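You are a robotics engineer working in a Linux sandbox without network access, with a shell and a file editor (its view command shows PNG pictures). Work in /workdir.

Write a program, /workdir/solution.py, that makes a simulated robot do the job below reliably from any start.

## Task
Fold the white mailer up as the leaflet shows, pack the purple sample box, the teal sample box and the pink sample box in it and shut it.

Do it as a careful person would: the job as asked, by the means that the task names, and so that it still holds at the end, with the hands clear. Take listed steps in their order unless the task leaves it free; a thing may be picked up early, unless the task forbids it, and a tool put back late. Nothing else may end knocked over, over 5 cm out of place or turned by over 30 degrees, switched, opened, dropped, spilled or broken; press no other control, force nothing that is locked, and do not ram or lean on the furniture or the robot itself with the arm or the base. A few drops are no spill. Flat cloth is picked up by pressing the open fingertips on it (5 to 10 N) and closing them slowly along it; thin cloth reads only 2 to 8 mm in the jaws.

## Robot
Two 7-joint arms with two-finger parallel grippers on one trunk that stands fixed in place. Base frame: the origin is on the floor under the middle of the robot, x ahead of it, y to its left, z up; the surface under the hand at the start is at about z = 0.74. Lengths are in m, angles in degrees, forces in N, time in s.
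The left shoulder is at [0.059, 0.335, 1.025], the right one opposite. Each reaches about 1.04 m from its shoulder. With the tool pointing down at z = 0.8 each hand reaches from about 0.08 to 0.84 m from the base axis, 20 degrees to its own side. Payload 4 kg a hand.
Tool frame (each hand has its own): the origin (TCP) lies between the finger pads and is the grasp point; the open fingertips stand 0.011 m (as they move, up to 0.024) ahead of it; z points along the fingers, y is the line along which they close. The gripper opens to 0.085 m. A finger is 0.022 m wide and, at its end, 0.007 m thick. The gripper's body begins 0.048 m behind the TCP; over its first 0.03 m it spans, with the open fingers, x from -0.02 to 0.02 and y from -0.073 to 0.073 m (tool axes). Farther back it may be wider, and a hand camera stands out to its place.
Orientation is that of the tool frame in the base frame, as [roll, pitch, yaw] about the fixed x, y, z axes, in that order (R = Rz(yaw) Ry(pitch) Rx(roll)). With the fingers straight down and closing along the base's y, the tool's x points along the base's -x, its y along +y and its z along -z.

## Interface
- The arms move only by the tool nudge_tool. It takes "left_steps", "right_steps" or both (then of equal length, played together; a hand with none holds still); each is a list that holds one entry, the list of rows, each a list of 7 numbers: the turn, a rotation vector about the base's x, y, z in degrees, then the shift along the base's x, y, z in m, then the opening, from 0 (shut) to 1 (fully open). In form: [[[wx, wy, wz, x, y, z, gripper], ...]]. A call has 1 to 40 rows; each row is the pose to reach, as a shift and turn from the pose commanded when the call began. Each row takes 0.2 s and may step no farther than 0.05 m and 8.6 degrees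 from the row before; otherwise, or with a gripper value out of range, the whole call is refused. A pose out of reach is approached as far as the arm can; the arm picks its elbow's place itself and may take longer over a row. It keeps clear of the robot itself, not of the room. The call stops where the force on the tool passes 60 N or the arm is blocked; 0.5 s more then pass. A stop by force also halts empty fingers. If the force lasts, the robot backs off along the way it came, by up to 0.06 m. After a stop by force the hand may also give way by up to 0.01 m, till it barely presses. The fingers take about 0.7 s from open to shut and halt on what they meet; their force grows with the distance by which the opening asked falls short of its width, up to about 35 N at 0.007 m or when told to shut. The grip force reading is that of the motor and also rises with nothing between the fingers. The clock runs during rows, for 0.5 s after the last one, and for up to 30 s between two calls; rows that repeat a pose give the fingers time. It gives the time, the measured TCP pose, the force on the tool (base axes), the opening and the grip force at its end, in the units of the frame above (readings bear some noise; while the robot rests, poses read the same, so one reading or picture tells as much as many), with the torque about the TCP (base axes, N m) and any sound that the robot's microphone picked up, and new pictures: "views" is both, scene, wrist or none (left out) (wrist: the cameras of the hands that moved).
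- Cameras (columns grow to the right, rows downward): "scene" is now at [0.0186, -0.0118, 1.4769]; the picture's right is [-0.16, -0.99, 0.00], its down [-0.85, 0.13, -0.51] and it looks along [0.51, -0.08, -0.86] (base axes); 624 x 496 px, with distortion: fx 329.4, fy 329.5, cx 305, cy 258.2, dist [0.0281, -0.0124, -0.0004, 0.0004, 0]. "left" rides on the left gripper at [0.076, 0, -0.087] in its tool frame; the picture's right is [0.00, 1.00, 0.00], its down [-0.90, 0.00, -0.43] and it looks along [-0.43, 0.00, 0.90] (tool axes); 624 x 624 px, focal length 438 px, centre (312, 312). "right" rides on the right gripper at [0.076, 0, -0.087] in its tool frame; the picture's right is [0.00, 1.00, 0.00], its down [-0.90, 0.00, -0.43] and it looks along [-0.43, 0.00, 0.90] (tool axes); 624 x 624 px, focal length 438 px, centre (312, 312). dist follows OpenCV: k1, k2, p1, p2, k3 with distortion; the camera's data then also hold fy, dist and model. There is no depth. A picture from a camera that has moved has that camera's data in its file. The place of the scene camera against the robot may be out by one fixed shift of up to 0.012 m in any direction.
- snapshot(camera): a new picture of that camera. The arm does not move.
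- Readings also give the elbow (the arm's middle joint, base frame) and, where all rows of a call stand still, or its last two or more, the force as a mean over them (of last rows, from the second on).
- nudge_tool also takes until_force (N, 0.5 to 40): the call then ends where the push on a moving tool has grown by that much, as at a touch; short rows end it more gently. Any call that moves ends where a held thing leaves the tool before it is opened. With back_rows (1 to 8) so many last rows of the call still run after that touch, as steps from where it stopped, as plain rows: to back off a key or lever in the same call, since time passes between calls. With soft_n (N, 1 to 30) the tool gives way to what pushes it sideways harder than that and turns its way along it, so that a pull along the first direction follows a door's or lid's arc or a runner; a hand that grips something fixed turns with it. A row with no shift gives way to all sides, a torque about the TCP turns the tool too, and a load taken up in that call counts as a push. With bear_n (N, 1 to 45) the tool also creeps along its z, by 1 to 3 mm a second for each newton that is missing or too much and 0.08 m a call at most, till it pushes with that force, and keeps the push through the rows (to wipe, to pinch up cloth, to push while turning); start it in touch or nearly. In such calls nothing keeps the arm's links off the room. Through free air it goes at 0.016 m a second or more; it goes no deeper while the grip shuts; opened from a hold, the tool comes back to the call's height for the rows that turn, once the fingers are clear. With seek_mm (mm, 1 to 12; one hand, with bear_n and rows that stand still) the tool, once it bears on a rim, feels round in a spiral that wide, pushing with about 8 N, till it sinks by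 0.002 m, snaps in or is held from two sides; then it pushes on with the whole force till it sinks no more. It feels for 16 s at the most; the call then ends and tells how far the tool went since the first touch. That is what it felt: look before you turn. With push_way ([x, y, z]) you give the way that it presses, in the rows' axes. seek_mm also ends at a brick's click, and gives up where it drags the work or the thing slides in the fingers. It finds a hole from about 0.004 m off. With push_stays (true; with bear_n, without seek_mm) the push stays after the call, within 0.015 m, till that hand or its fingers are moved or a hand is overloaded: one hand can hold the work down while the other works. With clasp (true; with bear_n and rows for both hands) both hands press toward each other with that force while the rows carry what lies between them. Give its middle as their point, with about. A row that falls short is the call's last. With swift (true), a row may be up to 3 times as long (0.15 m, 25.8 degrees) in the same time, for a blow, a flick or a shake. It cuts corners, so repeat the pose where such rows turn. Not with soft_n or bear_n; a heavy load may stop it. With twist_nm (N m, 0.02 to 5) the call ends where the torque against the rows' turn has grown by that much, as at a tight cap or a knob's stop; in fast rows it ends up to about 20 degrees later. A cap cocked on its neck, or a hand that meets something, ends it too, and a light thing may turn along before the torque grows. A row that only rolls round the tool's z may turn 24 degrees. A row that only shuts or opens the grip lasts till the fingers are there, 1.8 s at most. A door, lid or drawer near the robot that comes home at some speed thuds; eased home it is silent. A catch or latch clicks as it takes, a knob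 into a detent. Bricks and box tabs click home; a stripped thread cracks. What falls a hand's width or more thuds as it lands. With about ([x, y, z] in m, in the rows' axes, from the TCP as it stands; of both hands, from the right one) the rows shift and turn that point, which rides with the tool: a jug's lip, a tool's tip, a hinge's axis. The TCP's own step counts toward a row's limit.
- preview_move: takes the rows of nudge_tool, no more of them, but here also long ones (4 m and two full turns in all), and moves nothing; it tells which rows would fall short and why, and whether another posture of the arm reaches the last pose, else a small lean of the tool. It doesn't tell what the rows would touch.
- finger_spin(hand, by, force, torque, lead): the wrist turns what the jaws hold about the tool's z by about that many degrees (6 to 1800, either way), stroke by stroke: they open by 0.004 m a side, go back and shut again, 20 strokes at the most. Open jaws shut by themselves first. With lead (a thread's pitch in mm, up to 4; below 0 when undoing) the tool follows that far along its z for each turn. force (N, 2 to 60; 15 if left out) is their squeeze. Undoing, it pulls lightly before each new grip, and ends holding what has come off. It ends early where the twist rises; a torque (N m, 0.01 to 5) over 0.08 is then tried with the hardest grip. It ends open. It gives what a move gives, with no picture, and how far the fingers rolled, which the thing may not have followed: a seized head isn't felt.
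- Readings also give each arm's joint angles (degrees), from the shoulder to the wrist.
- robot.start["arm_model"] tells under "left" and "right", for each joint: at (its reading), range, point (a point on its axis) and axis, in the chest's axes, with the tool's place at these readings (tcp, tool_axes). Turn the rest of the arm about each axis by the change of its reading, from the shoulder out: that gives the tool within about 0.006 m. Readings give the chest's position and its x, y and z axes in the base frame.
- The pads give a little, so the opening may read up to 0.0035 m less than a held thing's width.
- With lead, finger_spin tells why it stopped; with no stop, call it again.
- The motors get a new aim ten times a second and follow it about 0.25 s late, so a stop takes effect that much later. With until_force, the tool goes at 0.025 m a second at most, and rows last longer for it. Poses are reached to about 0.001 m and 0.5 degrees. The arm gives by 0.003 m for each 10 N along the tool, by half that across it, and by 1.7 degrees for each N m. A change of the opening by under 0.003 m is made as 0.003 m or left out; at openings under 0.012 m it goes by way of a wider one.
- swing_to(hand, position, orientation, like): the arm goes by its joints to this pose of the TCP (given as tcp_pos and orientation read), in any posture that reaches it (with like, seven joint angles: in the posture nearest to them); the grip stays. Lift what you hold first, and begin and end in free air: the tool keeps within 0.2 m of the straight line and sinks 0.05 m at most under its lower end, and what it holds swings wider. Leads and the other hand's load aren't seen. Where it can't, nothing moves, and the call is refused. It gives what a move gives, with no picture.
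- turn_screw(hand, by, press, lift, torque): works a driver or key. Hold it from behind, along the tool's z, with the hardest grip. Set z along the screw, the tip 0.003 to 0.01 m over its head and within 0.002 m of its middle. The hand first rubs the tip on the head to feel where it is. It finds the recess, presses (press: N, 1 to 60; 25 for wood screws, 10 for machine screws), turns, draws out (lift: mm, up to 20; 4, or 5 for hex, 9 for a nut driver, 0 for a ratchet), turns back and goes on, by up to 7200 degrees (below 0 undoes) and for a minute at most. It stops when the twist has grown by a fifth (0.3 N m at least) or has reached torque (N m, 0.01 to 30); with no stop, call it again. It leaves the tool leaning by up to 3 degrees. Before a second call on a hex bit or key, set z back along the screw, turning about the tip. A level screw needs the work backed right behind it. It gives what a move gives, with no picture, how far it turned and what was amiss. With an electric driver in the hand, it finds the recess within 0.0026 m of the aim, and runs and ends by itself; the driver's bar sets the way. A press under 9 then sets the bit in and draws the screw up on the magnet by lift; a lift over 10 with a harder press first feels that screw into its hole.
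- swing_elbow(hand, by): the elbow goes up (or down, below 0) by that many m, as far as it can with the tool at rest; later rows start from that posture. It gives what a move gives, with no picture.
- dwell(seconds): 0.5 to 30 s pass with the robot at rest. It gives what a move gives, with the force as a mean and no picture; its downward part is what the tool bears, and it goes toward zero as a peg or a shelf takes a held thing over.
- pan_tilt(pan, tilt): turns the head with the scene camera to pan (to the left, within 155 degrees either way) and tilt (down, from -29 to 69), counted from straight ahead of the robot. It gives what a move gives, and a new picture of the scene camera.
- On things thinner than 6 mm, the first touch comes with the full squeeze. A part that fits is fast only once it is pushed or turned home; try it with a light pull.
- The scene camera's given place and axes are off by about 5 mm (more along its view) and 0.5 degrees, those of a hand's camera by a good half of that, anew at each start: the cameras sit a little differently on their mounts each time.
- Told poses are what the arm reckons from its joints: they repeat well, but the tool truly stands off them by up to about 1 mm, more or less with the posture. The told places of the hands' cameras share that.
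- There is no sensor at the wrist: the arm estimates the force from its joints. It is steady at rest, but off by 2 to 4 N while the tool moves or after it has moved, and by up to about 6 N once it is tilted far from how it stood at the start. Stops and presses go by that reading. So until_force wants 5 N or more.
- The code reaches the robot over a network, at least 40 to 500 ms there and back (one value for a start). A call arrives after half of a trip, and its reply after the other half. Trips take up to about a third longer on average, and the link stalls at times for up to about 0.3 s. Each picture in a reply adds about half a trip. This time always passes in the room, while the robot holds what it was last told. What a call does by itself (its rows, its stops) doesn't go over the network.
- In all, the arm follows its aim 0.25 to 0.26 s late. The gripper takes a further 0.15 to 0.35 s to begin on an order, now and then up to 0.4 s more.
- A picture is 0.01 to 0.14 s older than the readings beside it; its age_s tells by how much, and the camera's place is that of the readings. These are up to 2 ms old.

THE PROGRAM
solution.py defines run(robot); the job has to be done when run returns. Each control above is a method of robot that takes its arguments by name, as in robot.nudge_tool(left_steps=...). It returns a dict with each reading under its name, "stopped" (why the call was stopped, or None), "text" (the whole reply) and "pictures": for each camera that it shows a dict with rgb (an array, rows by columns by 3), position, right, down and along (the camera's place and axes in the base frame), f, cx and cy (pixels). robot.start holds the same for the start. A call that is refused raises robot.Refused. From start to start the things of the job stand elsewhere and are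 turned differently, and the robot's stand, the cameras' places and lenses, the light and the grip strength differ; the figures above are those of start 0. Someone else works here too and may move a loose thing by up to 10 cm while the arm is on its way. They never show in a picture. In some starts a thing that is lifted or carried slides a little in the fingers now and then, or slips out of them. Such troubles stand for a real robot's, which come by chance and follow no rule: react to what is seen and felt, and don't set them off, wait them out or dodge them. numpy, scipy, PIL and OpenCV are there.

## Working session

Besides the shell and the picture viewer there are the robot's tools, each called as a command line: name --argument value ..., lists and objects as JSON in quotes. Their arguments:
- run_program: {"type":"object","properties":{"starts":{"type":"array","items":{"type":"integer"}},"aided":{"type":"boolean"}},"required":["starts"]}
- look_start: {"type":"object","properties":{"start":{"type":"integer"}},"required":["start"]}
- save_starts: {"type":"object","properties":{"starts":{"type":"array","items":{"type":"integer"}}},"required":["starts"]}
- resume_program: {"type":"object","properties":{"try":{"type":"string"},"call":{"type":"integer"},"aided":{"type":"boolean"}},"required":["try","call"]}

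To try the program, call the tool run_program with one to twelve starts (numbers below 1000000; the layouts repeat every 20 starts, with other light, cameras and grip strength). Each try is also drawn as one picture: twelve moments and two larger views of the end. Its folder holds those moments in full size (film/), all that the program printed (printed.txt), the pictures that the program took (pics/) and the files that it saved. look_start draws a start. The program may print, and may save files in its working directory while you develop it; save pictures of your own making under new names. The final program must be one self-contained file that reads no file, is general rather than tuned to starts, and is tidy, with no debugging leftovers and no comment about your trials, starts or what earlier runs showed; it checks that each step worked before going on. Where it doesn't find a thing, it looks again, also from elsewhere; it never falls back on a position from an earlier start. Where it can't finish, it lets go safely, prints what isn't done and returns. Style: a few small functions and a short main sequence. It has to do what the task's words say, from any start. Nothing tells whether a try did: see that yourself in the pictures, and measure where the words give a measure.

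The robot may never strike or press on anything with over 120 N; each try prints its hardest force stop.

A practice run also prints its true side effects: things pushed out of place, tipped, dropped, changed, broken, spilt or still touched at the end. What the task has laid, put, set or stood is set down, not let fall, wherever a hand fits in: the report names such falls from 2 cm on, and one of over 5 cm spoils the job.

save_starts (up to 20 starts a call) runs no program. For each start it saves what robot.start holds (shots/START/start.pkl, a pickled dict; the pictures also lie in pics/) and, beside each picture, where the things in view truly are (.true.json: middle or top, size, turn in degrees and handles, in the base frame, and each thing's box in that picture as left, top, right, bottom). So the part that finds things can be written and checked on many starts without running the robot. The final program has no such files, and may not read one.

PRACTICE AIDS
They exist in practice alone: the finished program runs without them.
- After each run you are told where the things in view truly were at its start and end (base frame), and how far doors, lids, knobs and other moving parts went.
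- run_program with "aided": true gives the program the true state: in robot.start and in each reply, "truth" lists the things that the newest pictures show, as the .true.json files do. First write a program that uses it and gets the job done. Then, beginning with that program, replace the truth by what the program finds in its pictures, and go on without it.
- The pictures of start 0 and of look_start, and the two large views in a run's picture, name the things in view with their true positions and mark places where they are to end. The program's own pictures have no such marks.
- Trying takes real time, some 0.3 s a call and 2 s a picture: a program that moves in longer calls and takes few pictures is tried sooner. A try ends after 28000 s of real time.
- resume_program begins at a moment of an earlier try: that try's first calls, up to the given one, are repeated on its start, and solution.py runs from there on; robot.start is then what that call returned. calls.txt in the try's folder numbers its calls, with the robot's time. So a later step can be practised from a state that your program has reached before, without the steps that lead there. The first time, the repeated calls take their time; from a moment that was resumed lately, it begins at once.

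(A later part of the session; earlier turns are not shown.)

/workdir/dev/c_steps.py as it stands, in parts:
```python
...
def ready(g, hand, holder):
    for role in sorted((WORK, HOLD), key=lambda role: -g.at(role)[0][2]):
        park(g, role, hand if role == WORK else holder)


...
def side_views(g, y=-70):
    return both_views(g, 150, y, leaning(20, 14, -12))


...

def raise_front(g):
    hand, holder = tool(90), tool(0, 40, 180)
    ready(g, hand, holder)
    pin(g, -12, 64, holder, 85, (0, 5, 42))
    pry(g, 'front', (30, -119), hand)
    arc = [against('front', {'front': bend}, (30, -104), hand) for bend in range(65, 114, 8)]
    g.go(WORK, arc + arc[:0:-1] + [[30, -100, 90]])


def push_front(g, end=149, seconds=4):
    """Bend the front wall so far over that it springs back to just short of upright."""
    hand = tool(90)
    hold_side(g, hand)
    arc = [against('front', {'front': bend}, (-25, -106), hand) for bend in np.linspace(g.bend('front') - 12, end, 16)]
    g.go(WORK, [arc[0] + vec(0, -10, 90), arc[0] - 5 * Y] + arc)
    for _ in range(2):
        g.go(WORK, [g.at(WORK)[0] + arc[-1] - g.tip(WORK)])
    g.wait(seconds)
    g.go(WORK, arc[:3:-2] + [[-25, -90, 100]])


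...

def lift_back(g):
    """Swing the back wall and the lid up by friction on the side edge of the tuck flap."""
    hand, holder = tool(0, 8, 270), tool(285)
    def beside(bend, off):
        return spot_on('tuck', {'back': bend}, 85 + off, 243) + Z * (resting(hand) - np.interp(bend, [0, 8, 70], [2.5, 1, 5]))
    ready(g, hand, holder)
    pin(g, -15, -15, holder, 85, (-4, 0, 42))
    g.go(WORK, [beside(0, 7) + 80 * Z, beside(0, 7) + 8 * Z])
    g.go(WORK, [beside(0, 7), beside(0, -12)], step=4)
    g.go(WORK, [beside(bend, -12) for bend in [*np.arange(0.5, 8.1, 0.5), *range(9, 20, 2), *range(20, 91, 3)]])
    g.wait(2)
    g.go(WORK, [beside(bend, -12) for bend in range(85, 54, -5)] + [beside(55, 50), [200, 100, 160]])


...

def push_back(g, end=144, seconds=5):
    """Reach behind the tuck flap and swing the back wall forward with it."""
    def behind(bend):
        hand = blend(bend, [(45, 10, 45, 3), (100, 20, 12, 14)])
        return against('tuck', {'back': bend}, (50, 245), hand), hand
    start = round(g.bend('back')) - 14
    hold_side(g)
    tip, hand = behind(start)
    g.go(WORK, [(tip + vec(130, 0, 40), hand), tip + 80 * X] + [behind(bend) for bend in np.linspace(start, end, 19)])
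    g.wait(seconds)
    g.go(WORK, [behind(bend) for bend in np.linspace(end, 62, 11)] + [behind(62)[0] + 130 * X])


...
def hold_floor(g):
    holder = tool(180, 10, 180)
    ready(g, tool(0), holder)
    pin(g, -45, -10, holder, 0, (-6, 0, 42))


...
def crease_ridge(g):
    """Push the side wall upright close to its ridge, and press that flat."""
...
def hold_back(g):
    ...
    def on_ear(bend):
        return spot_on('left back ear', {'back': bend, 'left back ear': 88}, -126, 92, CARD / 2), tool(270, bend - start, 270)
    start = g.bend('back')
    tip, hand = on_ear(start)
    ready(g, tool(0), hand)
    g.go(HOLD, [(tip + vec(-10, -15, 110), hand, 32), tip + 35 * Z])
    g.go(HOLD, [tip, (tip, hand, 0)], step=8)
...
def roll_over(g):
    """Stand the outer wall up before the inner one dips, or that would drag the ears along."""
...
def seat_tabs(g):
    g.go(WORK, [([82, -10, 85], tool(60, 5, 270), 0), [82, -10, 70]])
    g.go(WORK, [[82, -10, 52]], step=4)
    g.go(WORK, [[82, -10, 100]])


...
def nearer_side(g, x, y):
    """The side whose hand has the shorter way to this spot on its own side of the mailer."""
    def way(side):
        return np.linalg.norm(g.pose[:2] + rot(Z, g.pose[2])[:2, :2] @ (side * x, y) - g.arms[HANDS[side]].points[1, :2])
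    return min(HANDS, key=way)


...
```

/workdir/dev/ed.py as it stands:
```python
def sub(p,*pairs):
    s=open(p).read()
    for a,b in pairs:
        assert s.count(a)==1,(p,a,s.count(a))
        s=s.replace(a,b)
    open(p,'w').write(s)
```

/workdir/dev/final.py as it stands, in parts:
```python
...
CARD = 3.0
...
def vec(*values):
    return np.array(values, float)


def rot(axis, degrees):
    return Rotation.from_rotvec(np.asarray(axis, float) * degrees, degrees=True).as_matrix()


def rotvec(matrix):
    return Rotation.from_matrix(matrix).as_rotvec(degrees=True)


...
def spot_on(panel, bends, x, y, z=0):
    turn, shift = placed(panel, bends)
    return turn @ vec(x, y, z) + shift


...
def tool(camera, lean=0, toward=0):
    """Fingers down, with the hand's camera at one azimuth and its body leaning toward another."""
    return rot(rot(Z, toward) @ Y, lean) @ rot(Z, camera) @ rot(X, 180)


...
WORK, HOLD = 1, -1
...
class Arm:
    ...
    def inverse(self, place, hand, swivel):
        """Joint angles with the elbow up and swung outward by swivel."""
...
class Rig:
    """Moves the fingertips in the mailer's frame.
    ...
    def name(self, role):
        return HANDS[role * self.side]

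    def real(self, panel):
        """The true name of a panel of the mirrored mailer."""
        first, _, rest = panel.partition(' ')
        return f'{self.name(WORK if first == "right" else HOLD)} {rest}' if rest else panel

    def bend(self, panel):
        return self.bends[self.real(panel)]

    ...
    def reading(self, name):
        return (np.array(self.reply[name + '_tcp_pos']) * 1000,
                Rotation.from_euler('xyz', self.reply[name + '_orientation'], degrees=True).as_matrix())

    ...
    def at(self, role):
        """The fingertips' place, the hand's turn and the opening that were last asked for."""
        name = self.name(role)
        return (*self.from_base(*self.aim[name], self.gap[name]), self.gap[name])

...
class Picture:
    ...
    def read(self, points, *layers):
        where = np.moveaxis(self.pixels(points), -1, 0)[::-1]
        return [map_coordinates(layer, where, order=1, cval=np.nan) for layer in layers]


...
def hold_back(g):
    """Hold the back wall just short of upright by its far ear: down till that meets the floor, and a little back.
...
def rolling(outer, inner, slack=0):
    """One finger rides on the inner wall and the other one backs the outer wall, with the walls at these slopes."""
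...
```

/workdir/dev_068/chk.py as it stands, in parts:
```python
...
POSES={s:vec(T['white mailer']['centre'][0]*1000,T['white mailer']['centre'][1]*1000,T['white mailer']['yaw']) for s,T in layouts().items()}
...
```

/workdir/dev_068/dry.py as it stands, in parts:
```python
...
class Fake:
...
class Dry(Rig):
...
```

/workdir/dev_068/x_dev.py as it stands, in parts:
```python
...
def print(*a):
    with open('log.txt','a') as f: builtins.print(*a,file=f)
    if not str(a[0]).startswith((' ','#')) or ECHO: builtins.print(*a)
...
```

```bash
cd /workdir; for r in runs/074* runs/075* runs/078* runs/068_start27; do echo $r; grep "fold_ears\|roll_side" $r/log.txt | grep "^##" | cut -c1-170;  grep -h "pinch_wall:6\|seat_tabs:2" $r/moves.txt | awk '{printf "%s ", ($3=="pinch_wall:6")? $NF : "| "$0"\n"}'; done
```

```text
runs/074_start30
## fold_ears1 155 435s cpu10 q0.90 [398.7 -51.4 -66.9] front=75 back=58 RFE=96 RBE=83    | err [0.9 0.7 0.1] 
## fold_ears-1 191 544s cpu11 q0.87 [400.  -51.1 -67.3] front=82 LFE=89 LBE=80    | err [1.  0.5 0. ] 
## roll_side1 297 810s cpu16 q0.81 [403.4 -49.  -65.7] back=88 RFE=90 RBE=90 RO=90 RT=93 RI=86    | err [1.4 0.2 0.2] 
## roll_side-1 359 957s cpu14 q0.77 [401.3 -47.9 -65.7] LBE=90 LO=90 LT=93 LI=86    | err [1.3 0.4 0.2] 
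g19 g10 | 287 [781] seat_tabs:2 R p[ 81.6 -10.   64.3] e[-0.4  0.  12.3] F[-0.8 -5.7 27.8] g0
 g18 g9 | 350 [940] seat_tabs:2 L p[ 81.8 -10.3  65.1] e[-0.2 -0.3 13.1] F[ 5.9 -1.5 28.5] g0
 runs/074_start32
runs/074_start34
## fold_ears-1 151 433s cpu0 q [490.1  56.8 -98.8]     | err [-0.8 -0.9  0. ] 
runs/074_start35
runs/074_start36
runs/074_start37
runs/075_start32
## fold_ears1 152 436s cpu11 q0.91 [416.8 170.4 -67.5] front=79 back=59 RFE=90 RBE=81    | err [-0.1  0.2  0.3] 
## fold_ears-1 188 542s cpu10 q0.89 [418.1 171.  -67.9] LFE=90 LBE=81    | err [ 0.  -0.   0.3] 
## roll_side1 294 808s cpu13 q0.88 [425.9 170.8 -64.2] back=89 RBE=90 RO=90 RT=93 RI=86    | err [ 0.3  0.1 -0.2] 
## roll_side-1 360 962s cpu10 q0.78 [420.2 167.3 -65.5] LBE=90 LO=90 LT=93 LI=86    | err [0.5 0.3 0.4] 
g19 g12 g10 | 284 [784] seat_tabs:2 R p[ 80.5 -10.1  63.4] e[-1.5 -0.1 11.4] F[ 1.7 -4.3 19.2] g0
 g19 g15 g9 | 351 [943] seat_tabs:2 L p[ 81.5 -11.1  64.4] e[-0.5 -1.1 12.4] F[ 3.2 -3.9 35.4] g0
 runs/075_start34
## fold_ears-1 157 445s cpu11 q0.90 [ 488.1   55.5 -101.4] front=78 back=59 LFE=93 LBE=82    | err [-1.2 -0.7 -0.1] 
## fold_ears1 192 551s cpu11 q0.89 [ 488.1   55.6 -101.2] front=81 RFE=90 RBE=81    | err [-1.  -0.7 -0.2] 
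## roll_side1 297 808s cpu14 q0.81 [ 488.3   54.9 -100.3] back=89 RBE=90 RO=90 RT=93 RI=86    | err [-0.6 -0.  -0. ] 
## roll_side-1 360 950s cpu12 q0.78 [ 484.1   54.3 -101.2] LFE=90 LBE=90 LO=90 LT=93 LI=86    | err [-0.2 -0.3 -0.2] 
g18 g10 | 287 [783] seat_tabs:2 R p[81.1 -9.9 64.4] e[-0.9  0.1 12.4] F[ 5.6 -4.2 22. ] g0
 g18 g9 | 351 [937] seat_tabs:2 L p[81.5 -9.  64.3] e[-0.5  1.  12.3] F[ 2.4 -6.  23.9] g0
 runs/075_start35
## fold_ears1 152 477s cpu10 q0.90 [427.1 100.5 -80.4] front=79 back=57 RFE=90 RBE=77    | err [-0.8 -1.4 -0.2] 
## fold_ears-1 187 590s cpu11 q0.89 [427.2 100.3 -80.5] back=61 LFE=90 LBE=82    | err [-0.6 -1.5 -0.4] 
## roll_side1 292 880s cpu11 q0.82 [428.3  99.  -79.8] back=90 RBE=90 RO=90 RT=93 RI=86    | err [ 0.2 -1.  -0. ] 
## roll_side-1 353 1041s cpu13 q0.78 [421.9  97.2 -81.2] LBE=90 LO=90 LT=93 LI=86    | err [-0.4 -1.4 -0.3] 
g20 g10 | 282 [853] seat_tabs:2 R p[80.1 -9.3 64.9] e[-1.9  0.7 12.9] F[ 3.5 -6.6 25.6] g0
 g20 g16 g10 | 344 [1022] seat_tabs:2 L p[80.1 -9.1 64.1] e[-1.9  0.9 12.1] F[ 1.4 -4.3 35.2] g0
 runs/075_start36
## fold_ears1 152 453s cpu11 q0.93 [363.5  51.1 -81.1] back=60 RFE=3 RBE=82    | err [0.1 0.3 0.1] 
## fold_ears1 174 526s cpu11 q0.92 [366.4  51.5 -80.5] front=80 RFE=91    | err [0.5 0.5 0.4] 
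## fold_ears-1 208 634s cpu11 q0.90 [366.9  51.5 -80.6] LFE=89 LBE=80    | err [-0.   0.5  0.3] 
## roll_side1 311 901s cpu10 q0.84 [373.8  50.3 -78. ] back=89 RBE=90 RO=90 RT=93 RI=86    | err [0.3 0.1 0.2] 
## roll_side-1 371 1053s cpu12 q0.78 [371.   50.5 -78. ] LBE=90 LO=90 LT=93 LI=86    | err [ 1.   0.2 -0. ] 
g18 g10 | 301 [874] seat_tabs:2 R p[81.5 -9.8 64.4] e[-0.5  0.2 12.4] F[ 2.7 -5.7 25.6] g0
 g20 g15 g10 | 362 [1033] seat_tabs:2 L p[ 80.4 -10.7  64.4] e[-1.6 -0.7 12.4] F[ 3.1 -6.2 29.2] g0
 runs/078_start44
## fold_ears1 154 465s cpu10 q0.91 [350.5 -37.  -68.6] front=81 back=58 tuck=-0 RFE=91 RBE=82   
## fold_ears-1 189 580s cpu7 q0.89 [351.3 -37.  -68.8] LFE=89 LBE=80   
## roll_side1 292 853s cpu12 q0.84 [353.5 -35.3 -67.6] back=89 RBE=90 RO=90 RT=93 RI=86   
## roll_side-1 353 1015s cpu11 q0.77 [350.  -37.6 -68.1] LBE=90 LO=90 LT=93 LI=86   
g18 g10 | 282 [825] seat_tabs:2 R p[80.9 -9.6 64.4] e[-1.1  0.4 12.4] F[ 1.9 -6.7 28.6] g0
 g16 g10 | 344 [995] seat_tabs:2 L p[ 81.1 -10.1  64.8] e[-0.9 -0.1 12.8] F[ 5.1 -1.4 29.2] g0
 runs/078_start46
## fold_ears1 149 458s cpu10 q0.89 [337.2 -91.7 -75.1] front=81 back=58 RFE=88 RBE=81   
## fold_ears-1 184 572s cpu7 q0.87 [337.7 -92.1 -75.2] LFE=89 LBE=82   
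## roll_side1 289 843s cpu12 q0.80 [341.7 -90.6 -73.5] back=89 RBE=90 RO=90 RT=93 RI=86   
## roll_side-1 355 1008s cpu11 q0.76 [339.8 -89.3 -73.8] LBE=90 LO=90 LT=93 LI=86   
g19 g16 g10 | 279 [814] seat_tabs:2 R p[81.1 -9.5 64.3] e[-0.9  0.5 12.3] F[ 1.3 -6.8 35.7] g0
 g20 g19 g16 g9 | 346 [990] seat_tabs:2 L p[ 82.1 -10.9  64.3] e[ 0.1 -0.9 12.3] F[ 4.6 -2.1 27.1] g0
 runs/078_start47
## fold_ears-1 150 448s cpu10 q0.89 [336.7  97.6 -96.3] front=82 back=58 LFE=89 LBE=80   
## fold_ears1 184 560s cpu7 q0.88 [337.3  97.5 -96.2] RFE=88 RBE=81   
## roll_side1 290 815s cpu12 q0.87 [345.2  94.2 -91.2] RFE=72 RT=57 RI=48   
## roll_side1 328 906s cpu12 q0.83 [337.4 102.3 -96.8] RFE=87 RT=64   
## roll_side1 359 991s cpu12 q0.88 [358.6  94.  -84.9] back=90 RBE=90 RO=90 RT=93 RI=86   
## roll_side-1 421 1147s cpu12 q0.77 [358.   94.9 -84.6] LBE=90 LO=90 LT=93 LI=86   
g20 g18 g17 g15 | 280 [794] seat_tabs:2 R p[78.1 -8.5 66.7] e[-3.9  1.5 14.7] F[ 5.1 -0.4 30.6] g0
 g16 g16 g16 g16 | 317 [884] seat_tabs:2 R p[67.6 -6.8 31.1] e[-14.4   3.2 -20.9] F[ 21.1 -13.3  52.9] g31
 g10 | 349 [970] seat_tabs:2 R p[81.1 -9.5 52.5] e[-0.9  0.5  0.5] F[-1.1  1.9  3.1] g0
 g21 g19 g14 g10 | 412 [1129] seat_tabs:2 L p[81.4 -9.8 64. ] e[-0.6  0.2 12. ] F[ 0.4 -6.5 38.5] g0
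 runs/078_start48
## fold_ears1 149 424s cpu10 q0.87 [333.9 -73.9 -78.7] front=81 back=58 RFE=90 RBE=80   
## fold_ears-1 183 530s cpu7 q0.87 [335.2 -74.  -79. ] LFE=90 LBE=80   
## roll_side1 287 785s cpu12 q0.80 [337.  -72.6 -78.2] back=90 RBE=90 RO=90 RT=93 RI=86   
## roll_side-1 349 935s cpu11 q0.75 [334.8 -71.5 -78.3] LBE=90 LO=90 LT=93 LI=86   
g18 g13 g10 | 277 [757] seat_tabs:2 R p[ 81.1 -10.1  64.5] e[-0.9 -0.1 12.5] F[ 0.2 -5.7 36.4] g0
 g19 g14 g9 | 340 [916] seat_tabs:2 L p[ 80.8 -11.   64.4] e[-1.2 -1.  12.4] F[ 5.5 -1.6 24.9] g0
 runs/078_start57
## fold_ears1 156 472s cpu8 q0.88 [379.5  69.7 -85.1] front=82 back=57 RFE=87 RBE=82   
## fold_ears-1 190 580s cpu7 q0.87 [379.8  69.1 -85.2] LFE=90 LBE=82   
## roll_side1 292 847s cpu12 q0.83 [382.5  67.8 -83.8] back=88 RBE=90 RO=90 RT=93 RI=86   
## roll_side-1 351 998s cpu11 q0.77 [382.4  68.3 -83.3] LBE=90 LO=90 LT=93 LI=86   
g10 | 282 [820] seat_tabs:2 R p[ 80.8 -10.   64.4] e[-1.2  0.  12.4] F[ 3.7 -4.4 27.8] g0
 g19 g10 | 342 [979] seat_tabs:2 L p[80.6 -9.9 63.8] e[-1.4  0.1 11.8] F[ 1.7 -7.  31.7] g0
 runs/078_start58
runs/068_start27
## fold_ears-1 174 475s cpu7 q0.91 [346.6  95.3 -93.4] front=79 back=56 LFE=92 LBE=79    | err [-0.8  0.5  0.3] 
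## fold_ears1 208 578s cpu7 q0.89 [346.9  96.2 -93.5] front=82 back=59 RFE=90 RBE=81    | err [-0.5  1.   0.2] 
## roll_side1 286 772s cpu10 q0.89 [358.2  92.  -87.3] front=88 back=90 RBE=90 RO=90 RT=93 RI=86    | err [-0.6  0.9  0.5] 
## roll_side-1 346 916s cpu10 q0.77 [356.8  95.  -87.2] LFE=90 LBE=90 LO=90 LT=93 LI=86    | err [-0.2  1.   0.6] 
g9 | 276 [750] seat_tabs:2 R p[79.5 -9.3 64.8] e[-2.5  0.7 12.8] F[ 2.2 -2.4 28.3] g0
 g19 g10 | 337 [897] seat_tabs:2 L p[ 81.5 -10.   64.4] e[-0.5  0.  12.4] F[ 1.5 -6.8 38.4] g0
 
```

```bash
cd /workdir; cat > dev/t1.py <<'EOF'

def run(robot):
    g=Rig(robot); g.side=1
    g.aim={n:g.reading(n) for n in g.aim}; g.gap={'left':0,'right':g.reply['right_finger_gap']*1000}
    print('J',g.reply['left_joint angles'],g.reply['right_joint angles'],g.reply['left_elbow'],g.reply['right_elbow'])
    def test(dx,dy,lx=0):
        pts=[rolling(90, inner) for inner in range(228, 271, 3)]
        pts=[(p[0]+vec(dx,dy,0),rot(Y,lx)@p[1],p[2]) for p in pts]
        rows=g.rows(WORK,pts,40); place,hand=g.aim['right']
        steps=[np.r_[rotvec(row[1] @ hand.T), (row[0] - place) / 1000, row[2] / 85].tolist() for row in rows]
        return robot.preview_move(right_steps=[steps])['text'][:90].replace('\n',' ')
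    for d in ((-10,0),(-5,0),(0,0),(3,0),(6,0),(10,0),(0,-10),(0,10),(0,0,2),(0,0,4)): print('D',d,test(*d))
EOF
dev/res 078_start47 roll_side1 290; dev/mk dev/t1.py
```

```text
roll_side1 290
```

resume_program --try "078_start47" --call 304

```text
start 47: the program ran to its end; ended at 865 s after 10 calls; force stops 0; side effects: mailer left back ear is still touched; mailer right side is still touched; mailer right inner is still touched; picture: runs/080_start47/film.png
truly, at the start (base frame, m): white mailer middle [0.333, 0.095, 0.741], turned -98.0 degrees; purple sample box middle [0.532, 0.258, 0.748], turned -173.0 degrees; white mailer inside top [0.337, 0.095, 0.743], turned -98.0 degrees; teal sample box middle [0.523, 0.412, 0.748], turned -178.0 degrees; pink sample box middle [0.436, -0.136, 0.748], turned 8.0 degrees; white mailer right lid wing middle [0.491, -0.029, 0.741], turned to 0.0 degrees (shut 90.0, open 0.0); white mailer right back ear middle [0.402, -0.026, 0.741], turned to 0.0 degrees (shut 90.0, open 0.0); pinch roller middle [0.58, 0.58, 0.751], turned -90.0 degrees; roller bush middle [0.5, 0.62, 0.745], turned -90.0 degrees; white mailer lid middle [0.505, 0.07, 0.741], turned to -0.0 degrees (shut 90.0, open 0.0); white mailer right outer wall middle [0.315, -0.023, 0.741], turned to -0.0 degrees (shut 90.0, open 0.0); white mailer right wall top middle [0.31, -0.058, 0.741], turned to 0.0 degrees (shut 90.0, open 0.0); white mailer back wall middle [0.42, 0.082, 0.741], turned to -0.0 degrees (shut 90.0, open 0.0); post cap middle [0.655, 0.565, 0.748], turned 90.0 degrees; drive roller middle [0.58, 0.665, 0.751], turned -90.0 degrees; white mailer right inner wall middle [0.305, -0.092, 0.741], turned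 to 0.0 degrees (shut 90.0, open 0.0)
truly, at the end (base frame, m): white mailer middle [0.345, 0.099, 0.742], turned -93.0 degrees; purple sample box middle [0.532, 0.258, 0.748], turned -173.0 degrees; white mailer inside top [0.349, 0.098, 0.743], turned -93.0 degrees; teal sample box middle [0.523, 0.412, 0.748], turned -178.0 degrees; pink sample box middle [0.436, -0.136, 0.748], turned 8.0 degrees; white mailer right wall top middle [0.341, 0.014, 0.806], turned to 70.2 degrees (shut 90.0, open 0.0); white mailer right front ear middle [0.308, 0.015, 0.773], turned to 90.0 degrees (shut 90.0, open 0.0); white mailer right inner wall middle [0.342, 0.039, 0.785], turned to 64.4 degrees (shut 90.0, open 0.0); white mailer right outer wall middle [0.341, 0.01, 0.773], turned to 90.4 degrees (shut 90.0, open 0.0); white mailer left front ear middle [0.316, 0.186, 0.774], turned to 87.9 degrees (shut 90.0, open 0.0); white mailer right back ear middle [0.373, 0.012, 0.772], turned to 90.0 degrees (shut 90.0, open 0.0); white mailer left outer wall middle [0.351, 0.218, 0.743], turned to 0.3 degrees (shut 90.0, open 0.0); white mailer front wall middle [0.287, 0.101, 0.773], turned to 86.7 degrees (shut 90.0, open 0.0); white mailer left wall top middle [0.353, 0.253, 0.743], turned to -0.4 degrees (shut 90.0, open 0.0); white mailer back wall middle [0.402, 0.096, 0.774], turned to 89.4 degrees (shut 90.0, open 0.0); white mailer right lid wing middle [0.397, -0.005, 0.86], turned to -0.1 degrees (shut 90.0, open 0.0)
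truly, parts that move: white mailer right lid wing turns from 90 (shut) to 0 (open) degrees: 0 at the start, -0.1 to 0.1 on the way, -0.1 at the end; white mailer right back ear turns from 90 (shut) to 0 (open) degrees: 0 at the start, -1.3 to 141.1 on the way, 90 at the end; white mailer lid turns from 90 (shut) to 0 (open) degrees: -0 at the start, -0 to 11.5 on the way, 0.7 at the end; white mailer right outer wall turns from 90 (shut) to 0 (open) degrees: -0 at the start, -0.1 to 90.7 on the way, 90.4 at the end; white mailer right wall top turns from 90 (shut) to 0 (open) degrees: 0 at the start, -0.5 to 97.9 on the way, 70.2 at the end; white mailer back wall turns from 90 (shut) to 0 (open) degrees: -0 at the start, -0 to 92.4 on the way, 89.4 at the end; white mailer right inner wall turns from 90 (shut) to 0 (open) degrees: 0 at the start, 0 to 97.3 on the way, 64.4 at the end; white mailer left inner wall turns from 90 (shut) to 0 (open) degrees: 0 at the start, 0 to 0.5 on the way, 0.3 at the end
J [-99.5, -69.1, -84.5, 134.0, -80.0, 73.3, -123.9] [39.6, 34.7, -26.0, 122.7, 68.6, 23.3, -124.5] [0.114, -0.0621, 1.169] [0.2472, -0.184, 1.3721]
D (-10, 0) right hand would fall short: row 1, 2, 3, 4, 5, 6, 7, 8, 9, 10, 11, 12, 13, 14, 15 (row 1:
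D (-5, 0) right hand would fall short: row 1, 2, 3, 4, 5, 6, 7, 8, 9, 10, 11, 12, 13, 14, 15 (row 1:
D (0, 0) right hand would fall short: row 1, 2, 3, 4, 5, 6, 7, 8, 9, 10, 11, 12, 13, 14, 15 (row 1:
D (3, 0) right hand would fall short: row 1, 2, 3, 4, 5, 6, 7, 8, 9, 10, 11, 12, 13, 14, 15 (row 1:
D (6, 0) right hand would fall short: row 1, 2, 3, 4, 5, 6, 7, 8, 9, 10, 11, 12, 13, 14, 15 (row 1:
D (10, 0) right hand would fall short: row 1, 2, 3, 4, 5, 6, 7, 8, 9, 10, 11, 12, 13, 14, 15 (row 1:
D (0, -10) right hand would fall short: row 1, 2, 3, 4, 5, 6, 7, 8, 9, 10, 11, 12, 13, 14, 15 (row 1:
D (0, 10) right hand would fall short: row 1, 2, 3, 4, 5, 6, 7, 8, 9, 10, 11, 12, 13, 14, 15 (row 1:
D (0, 0, 2) right hand would fall short: row 1, 2, 3, 4, 5, 6, 7, 8, 9, 10, 11, 12, 13, 14, 15 (row 1:
D (0, 0, 4) right hand would fall short: row 5, 6, 7, 8, 9, 10, 11, 12, 13, 14, 15 (row 5: the arm wou
```

```bash
cd /workdir; cat dev/dry.py; cat dev/py; sed -n 288,297p runs/078_start47/calls.txt
```

```text
from chk import *
import solution as S
class Fake:
    class Refused(Exception): pass
    start={'arm_model':ARM_MODEL,'chest position':[0,0,1.0248],'clock':0}
    for h,y in(('left',.18),('right',-.19)): start.update({h+'_tcp_pos':[.5,y,1],h+'_orientation':[180,0,180],h+'_finger_gap':.085})
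class Dry(Rig):
    def go(s,role,points,step=40,**o):
        n=s.name(role); arm=s.arms[n]; orig=arm.eased; tilts=[]
        def spy(tip,hand):
            e=orig(tip,hand); tilts.append((np.linalg.norm(rotvec(e@hand.T)),np.linalg.norm(tip-333*hand[:,2]-arm.points[1]))); return e
        arm.eased=spy; rows=s.rows(role,points,step); del arm.eased
        s.ncall+=1
        for i,r in enumerate(rows):
            t=tilts[min(i,len(tilts)-1)]
            s.log.append(dict(tilt=t[0],span=t[1],role=role,call=s.ncall,name=n,pose=(*s.from_base(*r),r[2]),row=r))
        *s.aim[n],s.gap[n]=rows[-1]
    def swing(s,role,tip,hand,swivel=25): s.aim[s.name(role)]=s.to_base(role,vec(*tip),hand,s.gap[s.name(role)])
    def wait(s,t): pass
    def opening(s,role): return 9
    def force(s,role): return vec(15,-15,40)
    def tip(s,role): return s.at(role)[0]
S.truth=S.show=S.mark=S.joints=lambda *a,**k:None
def make(s,side,shift=0,bends={}):
    p=POSES[s]; g=Dry(Fake()); g.pose=p+np.r_[shift*rot(Z,p[2])[:2,1],0]; g.side=side; g.ncall=0; g.log=[]
    for role in(1,-1): g.swing(role,[230*role,-10,180],tool(90))
    for k,v in bends.items(): g.bends[g.real(k)]=v
    return g
def clear(g,bends,panels,lim=8,role=None):
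    W={}
    for i,l in enumerate(g.log):
        if role and l['role']!=role: continue
        tip,hand,gap=l['pose']
        for tag,G in body(gap):
            P=G@hand.T+tip
            for n in panels:
                T,t=placed(n,bends); L=(P-t)@T
                a=-within(PANELS[n][3],L); b=np.abs(L[:,2]-1.5)-1.5
                d=np.where((a>0)&(b>0),np.hypot(a,b),np.maximum(a,b)).min()
                k=('W' if l['role']==1 else 'H',tag,n,l['call'])
                if d<min(lim,W.get(k,(1e9,))[0]): W[k]=(d,tip)
    return W
def tilts(steps,shift=lambda s:0,only=None):
    print('   ',' '.join(f'{n[:9]:>9}' for n,*_ in steps))
    for s in POSES:
        if only and s not in only: continue
        o=[]
        for n,side,f,b in steps:
            g=make(s,1,shift(s)); g=make(s,side(g) if callable(side) else side,shift(s),b); f(g)
            L=[(l['tilt'],l['span'],l['name'],l['role']) for l in g.log if l['pose'][0][2]<140 or n[:4] in('wing','flap','lid')]
            t=max(L); o.append(f"{t[0]:.0f}{'n' if t[1]<400 else 'f'}{'W' if t[3]==1 else 'H'}" if t[0]>2.5 else '.')
        if set(o)!={'.'}: print(f'{s:3d}',' '.join(f'{x:>9}' for x in o),POSES[s],shift(s))
def brief(W):
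    o={}
    for k,v in W.items(): o[k[:3]]=min(o.get(k[:3],(1e9,)),(round(v[0]),k[3],tuple(v[1].round().astype(int).tolist())))
    return '; '.join(f"{a}-{b}-{c} {v[0]}@{v[1]}{v[2]}" for (a,b,c),v in o.items())
#!/bin/sh
cd /workdir; (echo "import sys; sys.path.insert(0,'/workdir/dev')"; cat) > /tmp/_c.py; python3 /tmp/_c.py
288 814.9 s nudge_tool
289 815.1 s snapshot
290 815.5 s snapshot
291 829.6 s nudge_tool
292 832.0 s swing_to
293 834.0 s nudge_tool
294 838.3 s swing_to
295 840.5 s nudge_tool
296 843.0 s nudge_tool
297 844.9 s nudge_tool
```

```bash
cd /workdir; echo 'STATE=""' > dev/state.py; dev/mk; cat > dev/wind.py <<'EOF'
from dry import *
import dry
class D2(Dry):
    def swing(s,role,tip,hand):
        Dry.swing(s,role,tip,hand); s.log.append(dict(swing=True,role=role,name=s.name(role),row=s.aim[s.name(role)],who='swing'))
    def opening(s,role): return s.at(role)[2]+ (3 if s.at(role)[2]==0 else 0)
    def force(s,role): return vec(0,0,42)
def mk(p,side,bends):
    g=D2(Fake()); g.pose=np.array(p,float); g.side=side; g.ncall=0; g.log=[]
    for h in('left','right'): g.reply[h+'_joint angles']=[0]*7
    for role in(1,-1): g.swing(role,[240*role,-10,230],tool(90))
    for k,v in bends.items(): g.bends[g.real(k)]=v
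    g.log=[]; return g
def span(g,role,sw=25):
    segs=[]
    for l in g.log:
        if l['role']!=role: continue
        if l.get('swing'): segs.append([])
        if segs: segs[-1].append(l)
    out=[]
    for seg in segs:
        if len(seg)<3: continue
        arm=g.arms[seg[0]['name']]
        idx=sorted(set(list(range(0,len(seg),4))+[len(seg)-1]))
        J=np.array([arm.inverse(*seg[i]['row'][:2],sw) for i in idx])
        j7=np.unwrap(J[:,6],period=360); out.append((j7[0],j7.min(),j7.max()))
    return out
EOF
dev/py <<'EOF'
from wind import *
for s,p in POSES.items():
    g=mk(p,1,{'back':77,'left back ear':81}); S.hold_back(g)
    print(s,np.round(p),[np.round(x).tolist() for x in span(g,-1)], end=' | mirrored ')
    g=mk(p,-1,{'back':77,'left back ear':81}); S.hold_back(g)
    print([np.round(x).tolist() for x in span(g,-1)])
EOF
```

```text
0 [ 348.   -3. -114.] [[-180.0, -253.0, -180.0]] | mirrored [[133.0, 50.0, 133.0]]
1 [356. -96. -65.] [[106.0, 54.0, 106.0]] | mirrored [[-164.0, -247.0, -164.0]]
2 [563.   8. -74.] [[142.0, 96.0, 142.0]] | mirrored [[175.0, 140.0, 175.0]]
3 [409. -47. -96.] [[158.0, 95.0, 158.0]] | mirrored [[163.0, 80.0, 163.0]]
4 [350. -37. -66.] [[121.0, 52.0, 121.0]] | mirrored [[-174.0, -253.0, -174.0]]
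5 [415. -44. -98.] [[160.0, 99.0, 160.0]] | mirrored [[160.0, 79.0, 160.0]]
6 [336. -92. -73.] [[119.0, 58.0, 119.0]] | mirrored [[-168.0, -273.0, -168.0]]
7 [333.  95. -98.] [[-173.0, -288.0, -173.0]] | mirrored [[131.0, 66.0, 131.0]]
8 [331. -73. -77.] [[129.0, 60.0, 129.0]] | mirrored [[-174.0, -280.0, -174.0]]
9 [320.  41. -96.] [[176.0, 69.0, 176.0]] | mirrored [[145.0, 63.0, 145.0]]
10 [385. -58. -66.] [[118.0, 58.0, 118.0]] | mirrored [[-171.0, -239.0, -171.0]]
11 [ 472. -162.  -71.] [[113.0, 78.0, 113.0]] | mirrored [[-164.0, -209.0, -164.0]]
12 [410. 168. -69.] [[174.0, 64.0, 174.0]] | mirrored [[158.0, 117.0, 158.0]]
13 [ 433.   80. -118.] [[-166.0, -214.0, -166.0]] | mirrored [[110.0, 62.0, 110.0]]
14 [ 486.   56. -102.] [[178.0, 126.0, 178.0]] | mirrored [[138.0, 87.0, 138.0]]
15 [419. 101. -80.] [[169.0, 78.0, 169.0]] | mirrored [[155.0, 103.0, 155.0]]
16 [325.  30. -89.] [[168.0, 64.0, 168.0]] | mirrored [[156.0, 71.0, 156.0]]
17 [375.  71. -85.] [[170.0, 72.0, 170.0]] | mirrored [[153.0, 88.0, 153.0]]
18 [312.  56. -94.] [[179.0, 63.0, 179.0]] | mirrored [[144.0, 65.0, 144.0]]
19 [503.  64. -90.] [[167.0, 110.0, 167.0]] | mirrored [[151.0, 105.0, 151.0]]
```

```bash
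cd /workdir; python3 - <<'EOF'
exec(open('dev/ed.py').read())
sub('dev/c_steps.py',
("""        return spot_on('left back ear', {'back': bend, 'left back ear': 88}, -126, 92, CARD / 2), tool(270, bend - start, 270)
    start = g.bend('back')
    tip, hand = on_ear(start)
    ready(g, tool(0), hand)
""","""        return spot_on('left back ear', {'back': bend, 'left back ear': ear}, -126, 92, CARD / 2), tool(180 + ear, bend - start, 270)
    start, ear = g.bend('back'), g.bend('left back ear')
    tip, hand = on_ear(start)
    ready(g, tool(0), tool(330))
"""))
EOF
dev/mk; cat > dev/wind2.py <<'EOF'
from wind import *
B={'front':86,'back':77,'left back ear':81,'right back ear':81,'right front ear':89,'left front ear':89}
def far(g): return -S.nearer_side(g,40,-120)
def near(g): return S.nearer_side(g,250,245)
def rs(g): S.hold_back(g); S.crease_ridge(g); S.roll_over(g); S.seat_tabs(g)
def rs2(g): S.hold_floor(g); S.crease_ridge(g); S.roll_over(g); S.seat_tabs(g)
mid=lambda g:S.nearer_side(g,0,0)
STEPS=[('raise_front',far,S.raise_front,{}),('push_front',far,S.push_front,{'front':53}),('lift_back',near,S.lift_back,{}),('push_back',near,S.push_back,{'back':38}),
 ('ears+',1,S.fold_ears,{}),('ears-',-1,S.fold_ears,{}),('side+',1,S.raise_side,B),('side-',-1,S.raise_side,B),('roll+',1,rs,B),('roll-',-1,rs2,B),
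 ('wing+',1,S.fold_wing,{}),('wing-',-1,S.fold_wing,{}),('flap',mid,S.crease_flap,{'back':90}),('lid',mid,S.crease_lid,{'lid':5}),('tuck',mid,S.tuck_in,{'lid':50,'tuck':60}),('press',mid,S.press_lid,{}),('look',1,lambda g:(setattr(g,'picture',lambda c:0),S.side_views(g)),{})]
def check(poses,steps=STEPS):
  for n,side,f,b in steps:
    o=[]
    for s,p in poses.items():
        g=mk(p,1,{}); g=mk(p,side(g) if callable(side) else side,b); f(g)
        for role in (1,-1):
            for a,lo,hi in span(g,role):
                if max(abs(lo),abs(hi))>160: o.append(f"{s}{'W' if role==1 else 'H'}({a:.0f}:{lo:.0f}..{hi:.0f})")
    print(n,' '.join(o),flush=True)
EOF
time dev/py <<'EOF'
from wind2 import *
check(POSES)
EOF
```

```text
raise_front 3H(128:122..164) 5H(127:122..167) 9H(134:129..175) 12H(136:130..187) 15H(130:125..165) 16H(135:130..193) 17H(133:127..176) 18H(137:131..184)
push_front 
lift_back 0W(-149:-172..-149) 0H(165:107..165) 1W(-177:-182..-170) 1H(-179:-252..-179) 2H(160:129..160) 4W(-162:-176..-160) 4H(171:107..171) 6W(-163:-175..-161) 6H(177:95..177) 7W(-147:-165..-147) 7H(172:84..172) 8W(-151:-169..-151) 8H(171:90..171) 9H(161:81..161) 10W(-164:-175..-162) 10H(174:114..174) 11W(-166:-168..-154) 11H(-179:-230..-179) 13W(-172:-177..-165) 13H(179:128..179) 14H(163:118..163) 18H(164:76..164)
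push_back 1W(-164:-164..-19) 13W(-160:-160..-39)
ears+ 1H(-151:-251..-151) 4H(-129:-261..-129) 6H(-135:-235..-135) 8H(-123:-225..-123) 10H(-136:-235..-136) 11H(-148:-175..-148) 13W(-160:-160..-160)
ears- 0H(-114:-222..-114) 1W(-164:-164..-164) 7H(-122:-190..-122) 9H(-105:-197..-105) 13H(-148:-213..-148) 18H(-106:-190..-106)
side+ 0W(-137:-198..-137) 1H(-151:-208..-151) 4H(-129:-212..-129) 6H(-135:-200..-135) 7W(-139:-186..-139) 8H(-123:-195..-123) 9W(-125:-188..-125) 10H(-136:-200..-136) 11H(-148:-176..-148) 12H(-78:-171..-78) 13W(-160:-199..-160) 16W(-114:-167..-114) 16H(-83:-175..-83) 17H(-83:-160..-83) 18W(-126:-185..-126) 18H(-74:-170..-74)
side- 0H(-114:-218..-114) 1W(-164:-216..-164) 4W(-149:-217..-149) 6W(-151:-206..-151) 7H(-122:-184..-122) 8W(-141:-200..-141) 9H(-105:-186..-105) 10W(-152:-206..-152) 11W(-157:-178..-157) 12W(-96:-162..-96) 13H(-148:-195..-148) 16W(-102:-169..-102) 16H(-96:-170..-96) 18H(-106:-184..-106)
roll+ 0W(-137:-187..-76) 0H(120:117..160) 5W(-110:-152..383) 7W(-139:-185..-66) 9W(-125:-176..-12) 13W(-160:-189..-105) 13H(134:134..178) 14H(118:118..162) 18W(-126:-191..-18)
roll- 0H(-114:-218..-114) 1W(-164:-233..-120) 4W(-149:-192..-103) 6W(-151:-189..-98) 7H(-122:-184..-122) 8W(-141:-195..-76) 9H(-105:-186..-105) 10W(-152:-188..-99) 11W(-157:-173..-86) 13H(-148:-195..-148) 16W(-102:-168..27) 16H(-96:-170..-96) 17W(-100:-164..69) 18H(-106:-184..-106)
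wing+ 0W(-90:-209..-90) 3W(-79:-191..-79) 4W(-65:-185..-53) 5W(-81:-192..-81) 6W(-59:-202..-43) 7W(-104:-197..-104) 8W(-62:-199..-53) 9W(-87:-200..-87) 10W(-65:-175..-50) 11H(-122:-169..-122) 13W(-133:-201..-133) 14W(-106:-180..-106) 15W(-93:-170..-93) 16W(-81:-196..-81) 17W(-90:-184..-90) 18W(-89:-199..-89) 19W(-98:-167..-98)
wing- 0W(-70:-179..-64) 1W(-135:-210..-135) 2W(-104:-173..-104) 3W(-87:-178..-87) 4W(-108:-207..-108) 5W(-86:-176..-86) 6W(-117:-202..-117) 7W(-60:-202..-55) 8W(-104:-201..-104) 9W(-66:-200..-66) 10W(-118:-202..-118) 11W(-136:-186..-136) 12W(-66:-202..-66) 13H(-116:-243..-106) 15W(-73:-194..-73) 16W(-70:-201..-70) 17W(-71:-198..-71) 18W(-63:-203..-63) 19W(-82:-167..-82)
flap 11H(-122:-169..-122) 13H(-116:-243..-106)
lid 11H(-122:-169..-122) 13H(-116:-243..-106)
tuck 11H(-122:-169..-122) 13H(-116:-243..-106)
press 
look 1H(-153:-175..-146) 4H(-120:-162..-114) 6H(-127:-160..-122) 10H(-128:-161..-123) 13W(-145:-167..-139)
real	0m18.129s
user	0m18.287s
sys	0m0.046s
```

```bash
cd /workdir; dev/py <<'EOF'
from wind2 import *
def work(g,role):
    L=[l for l in g.log if l['role']==role and not l.get('swing') and l['pose'][0][2]<215]
    arm=g.arms[L[0]['name']]; L=L[::3]+L[-1:]
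    return np.unwrap([arm.inverse(*l['row'][:2],25)[6] for l in L],period=360),[l['pose'][0] for l in L]
for n,ss in (('side-',(1,4,8)),('side+',(0,13)),('roll-',(1,4,8)),('roll+',(0,18)),('wing+',(0,6)),('wing-',(1,12))):
    _,side,f,b=next(x for x in STEPS if x[0]==n)
    for s in ss:
        g=mk(POSES[s],side,b); f(g); j,P=work(g,1); print(n,s,j.round().astype(int).tolist())
EOF
```

```text
side- 1 [-166, -181, -214, -214, -210, -205, -201, -197, -194, -192, -190, -189, -215, -209, -202, -198, -194, -190, -187, -185, -185, -185, -185, -186, -187, -186, -185, -183, -180]
side- 4 [-152, -169, -214, -216, -210, -202, -196, -191, -187, -184, -182, -180, -213, -205, -196, -190, -186, -182, -178, -177, -176, -177, -178, -180, -181, -179, -177, -173, -170]
side- 8 [-144, -160, -197, -199, -195, -189, -183, -179, -176, -174, -172, -170, -198, -192, -185, -180, -177, -173, -170, -169, -169, -170, -172, -173, -175, -173, -170, -165, -161]
side+ 0 [-140, -160, -196, -198, -194, -188, -182, -178, -175, -173, -172, -169, -195, -190, -183, -178, -176, -172, -169, -169, -169, -170, -172, -174, -175, -173, -170, -165, -162]
side+ 13 [-162, -175, -197, -198, -196, -193, -190, -187, -185, -184, -183, -181, -198, -195, -190, -188, -186, -183, -180, -179, -179, -179, -180, -181, -182, -181, -179, -177, -175]
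roll- 1 [-163, -176, -100, -193, -188, -188, -188, -189, -190, -190, -191, -190, -188, -185, -176, -160, -142, -123, -113, -135, -169, -186, -177, -168, -162, -157, -153, -150, -146, -144, -141, -138, -135, -135, -135, -135, -136, -138, -140, -134]
roll- 4 [-145, -133, -166, -177, -180, -182, -183, -184, -185, -186, -187, -186, -183, -177, -168, -150, -131, -106, -93, -129, -173, -192, -193, -182, -174, -168, -163, -159, -154, -150, -147, -142, -139, -139, -140, -136, -132, -136, -138, -130]
roll- 8 [-137, -98, -53, -159, -170, -174, -175, -176, -177, -178, -178, -178, -174, -169, -159, -140, -118, -90, -69, -100, -172, -195, -184, -172, -163, -156, -152, -148, -144, -141, -138, -135, -132, -132, -133, -128, -124, -127, -129, -121]
roll+ 0 [-133, -119, -130, -162, -174, -178, -180, -181, -182, -183, -184, -183, -178, -172, -161, -142, -120, -91, -70, -91, -132, -165, -174, -183, -185, -178, -172, -167, -161, -156, -152, -147, -142, -143, -143, -136, -129, -133, -136, -126]
roll+ 18 [-121, -78, -74, -135, -156, -164, -165, -166, -167, -168, -169, -168, -164, -158, -146, -124, -98, -62, -35, -51, -4, -18, -16, -180, -167, -158, -152, -148, -143, -140, -138, -134, -131, -131, -132, -122, -114, -118, -120, -111]
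wing+ 0 [-101, -111, -123, -121, -123, -143, -188, -204, -209, -209, -207, -204, -198]
wing+ 6 [-68, -76, -80, -76, -71, -66, -62, -64, -167, -202, -74, -56, -43]
wing- 1 [-134, -140, -154, -158, -170, -189, -204, -207, -206, -205, -207, -210, -210]
wing- 12 [-77, -87, -93, -88, -83, -81, -93, -142, -194, -202, -169, -117, -97]
```

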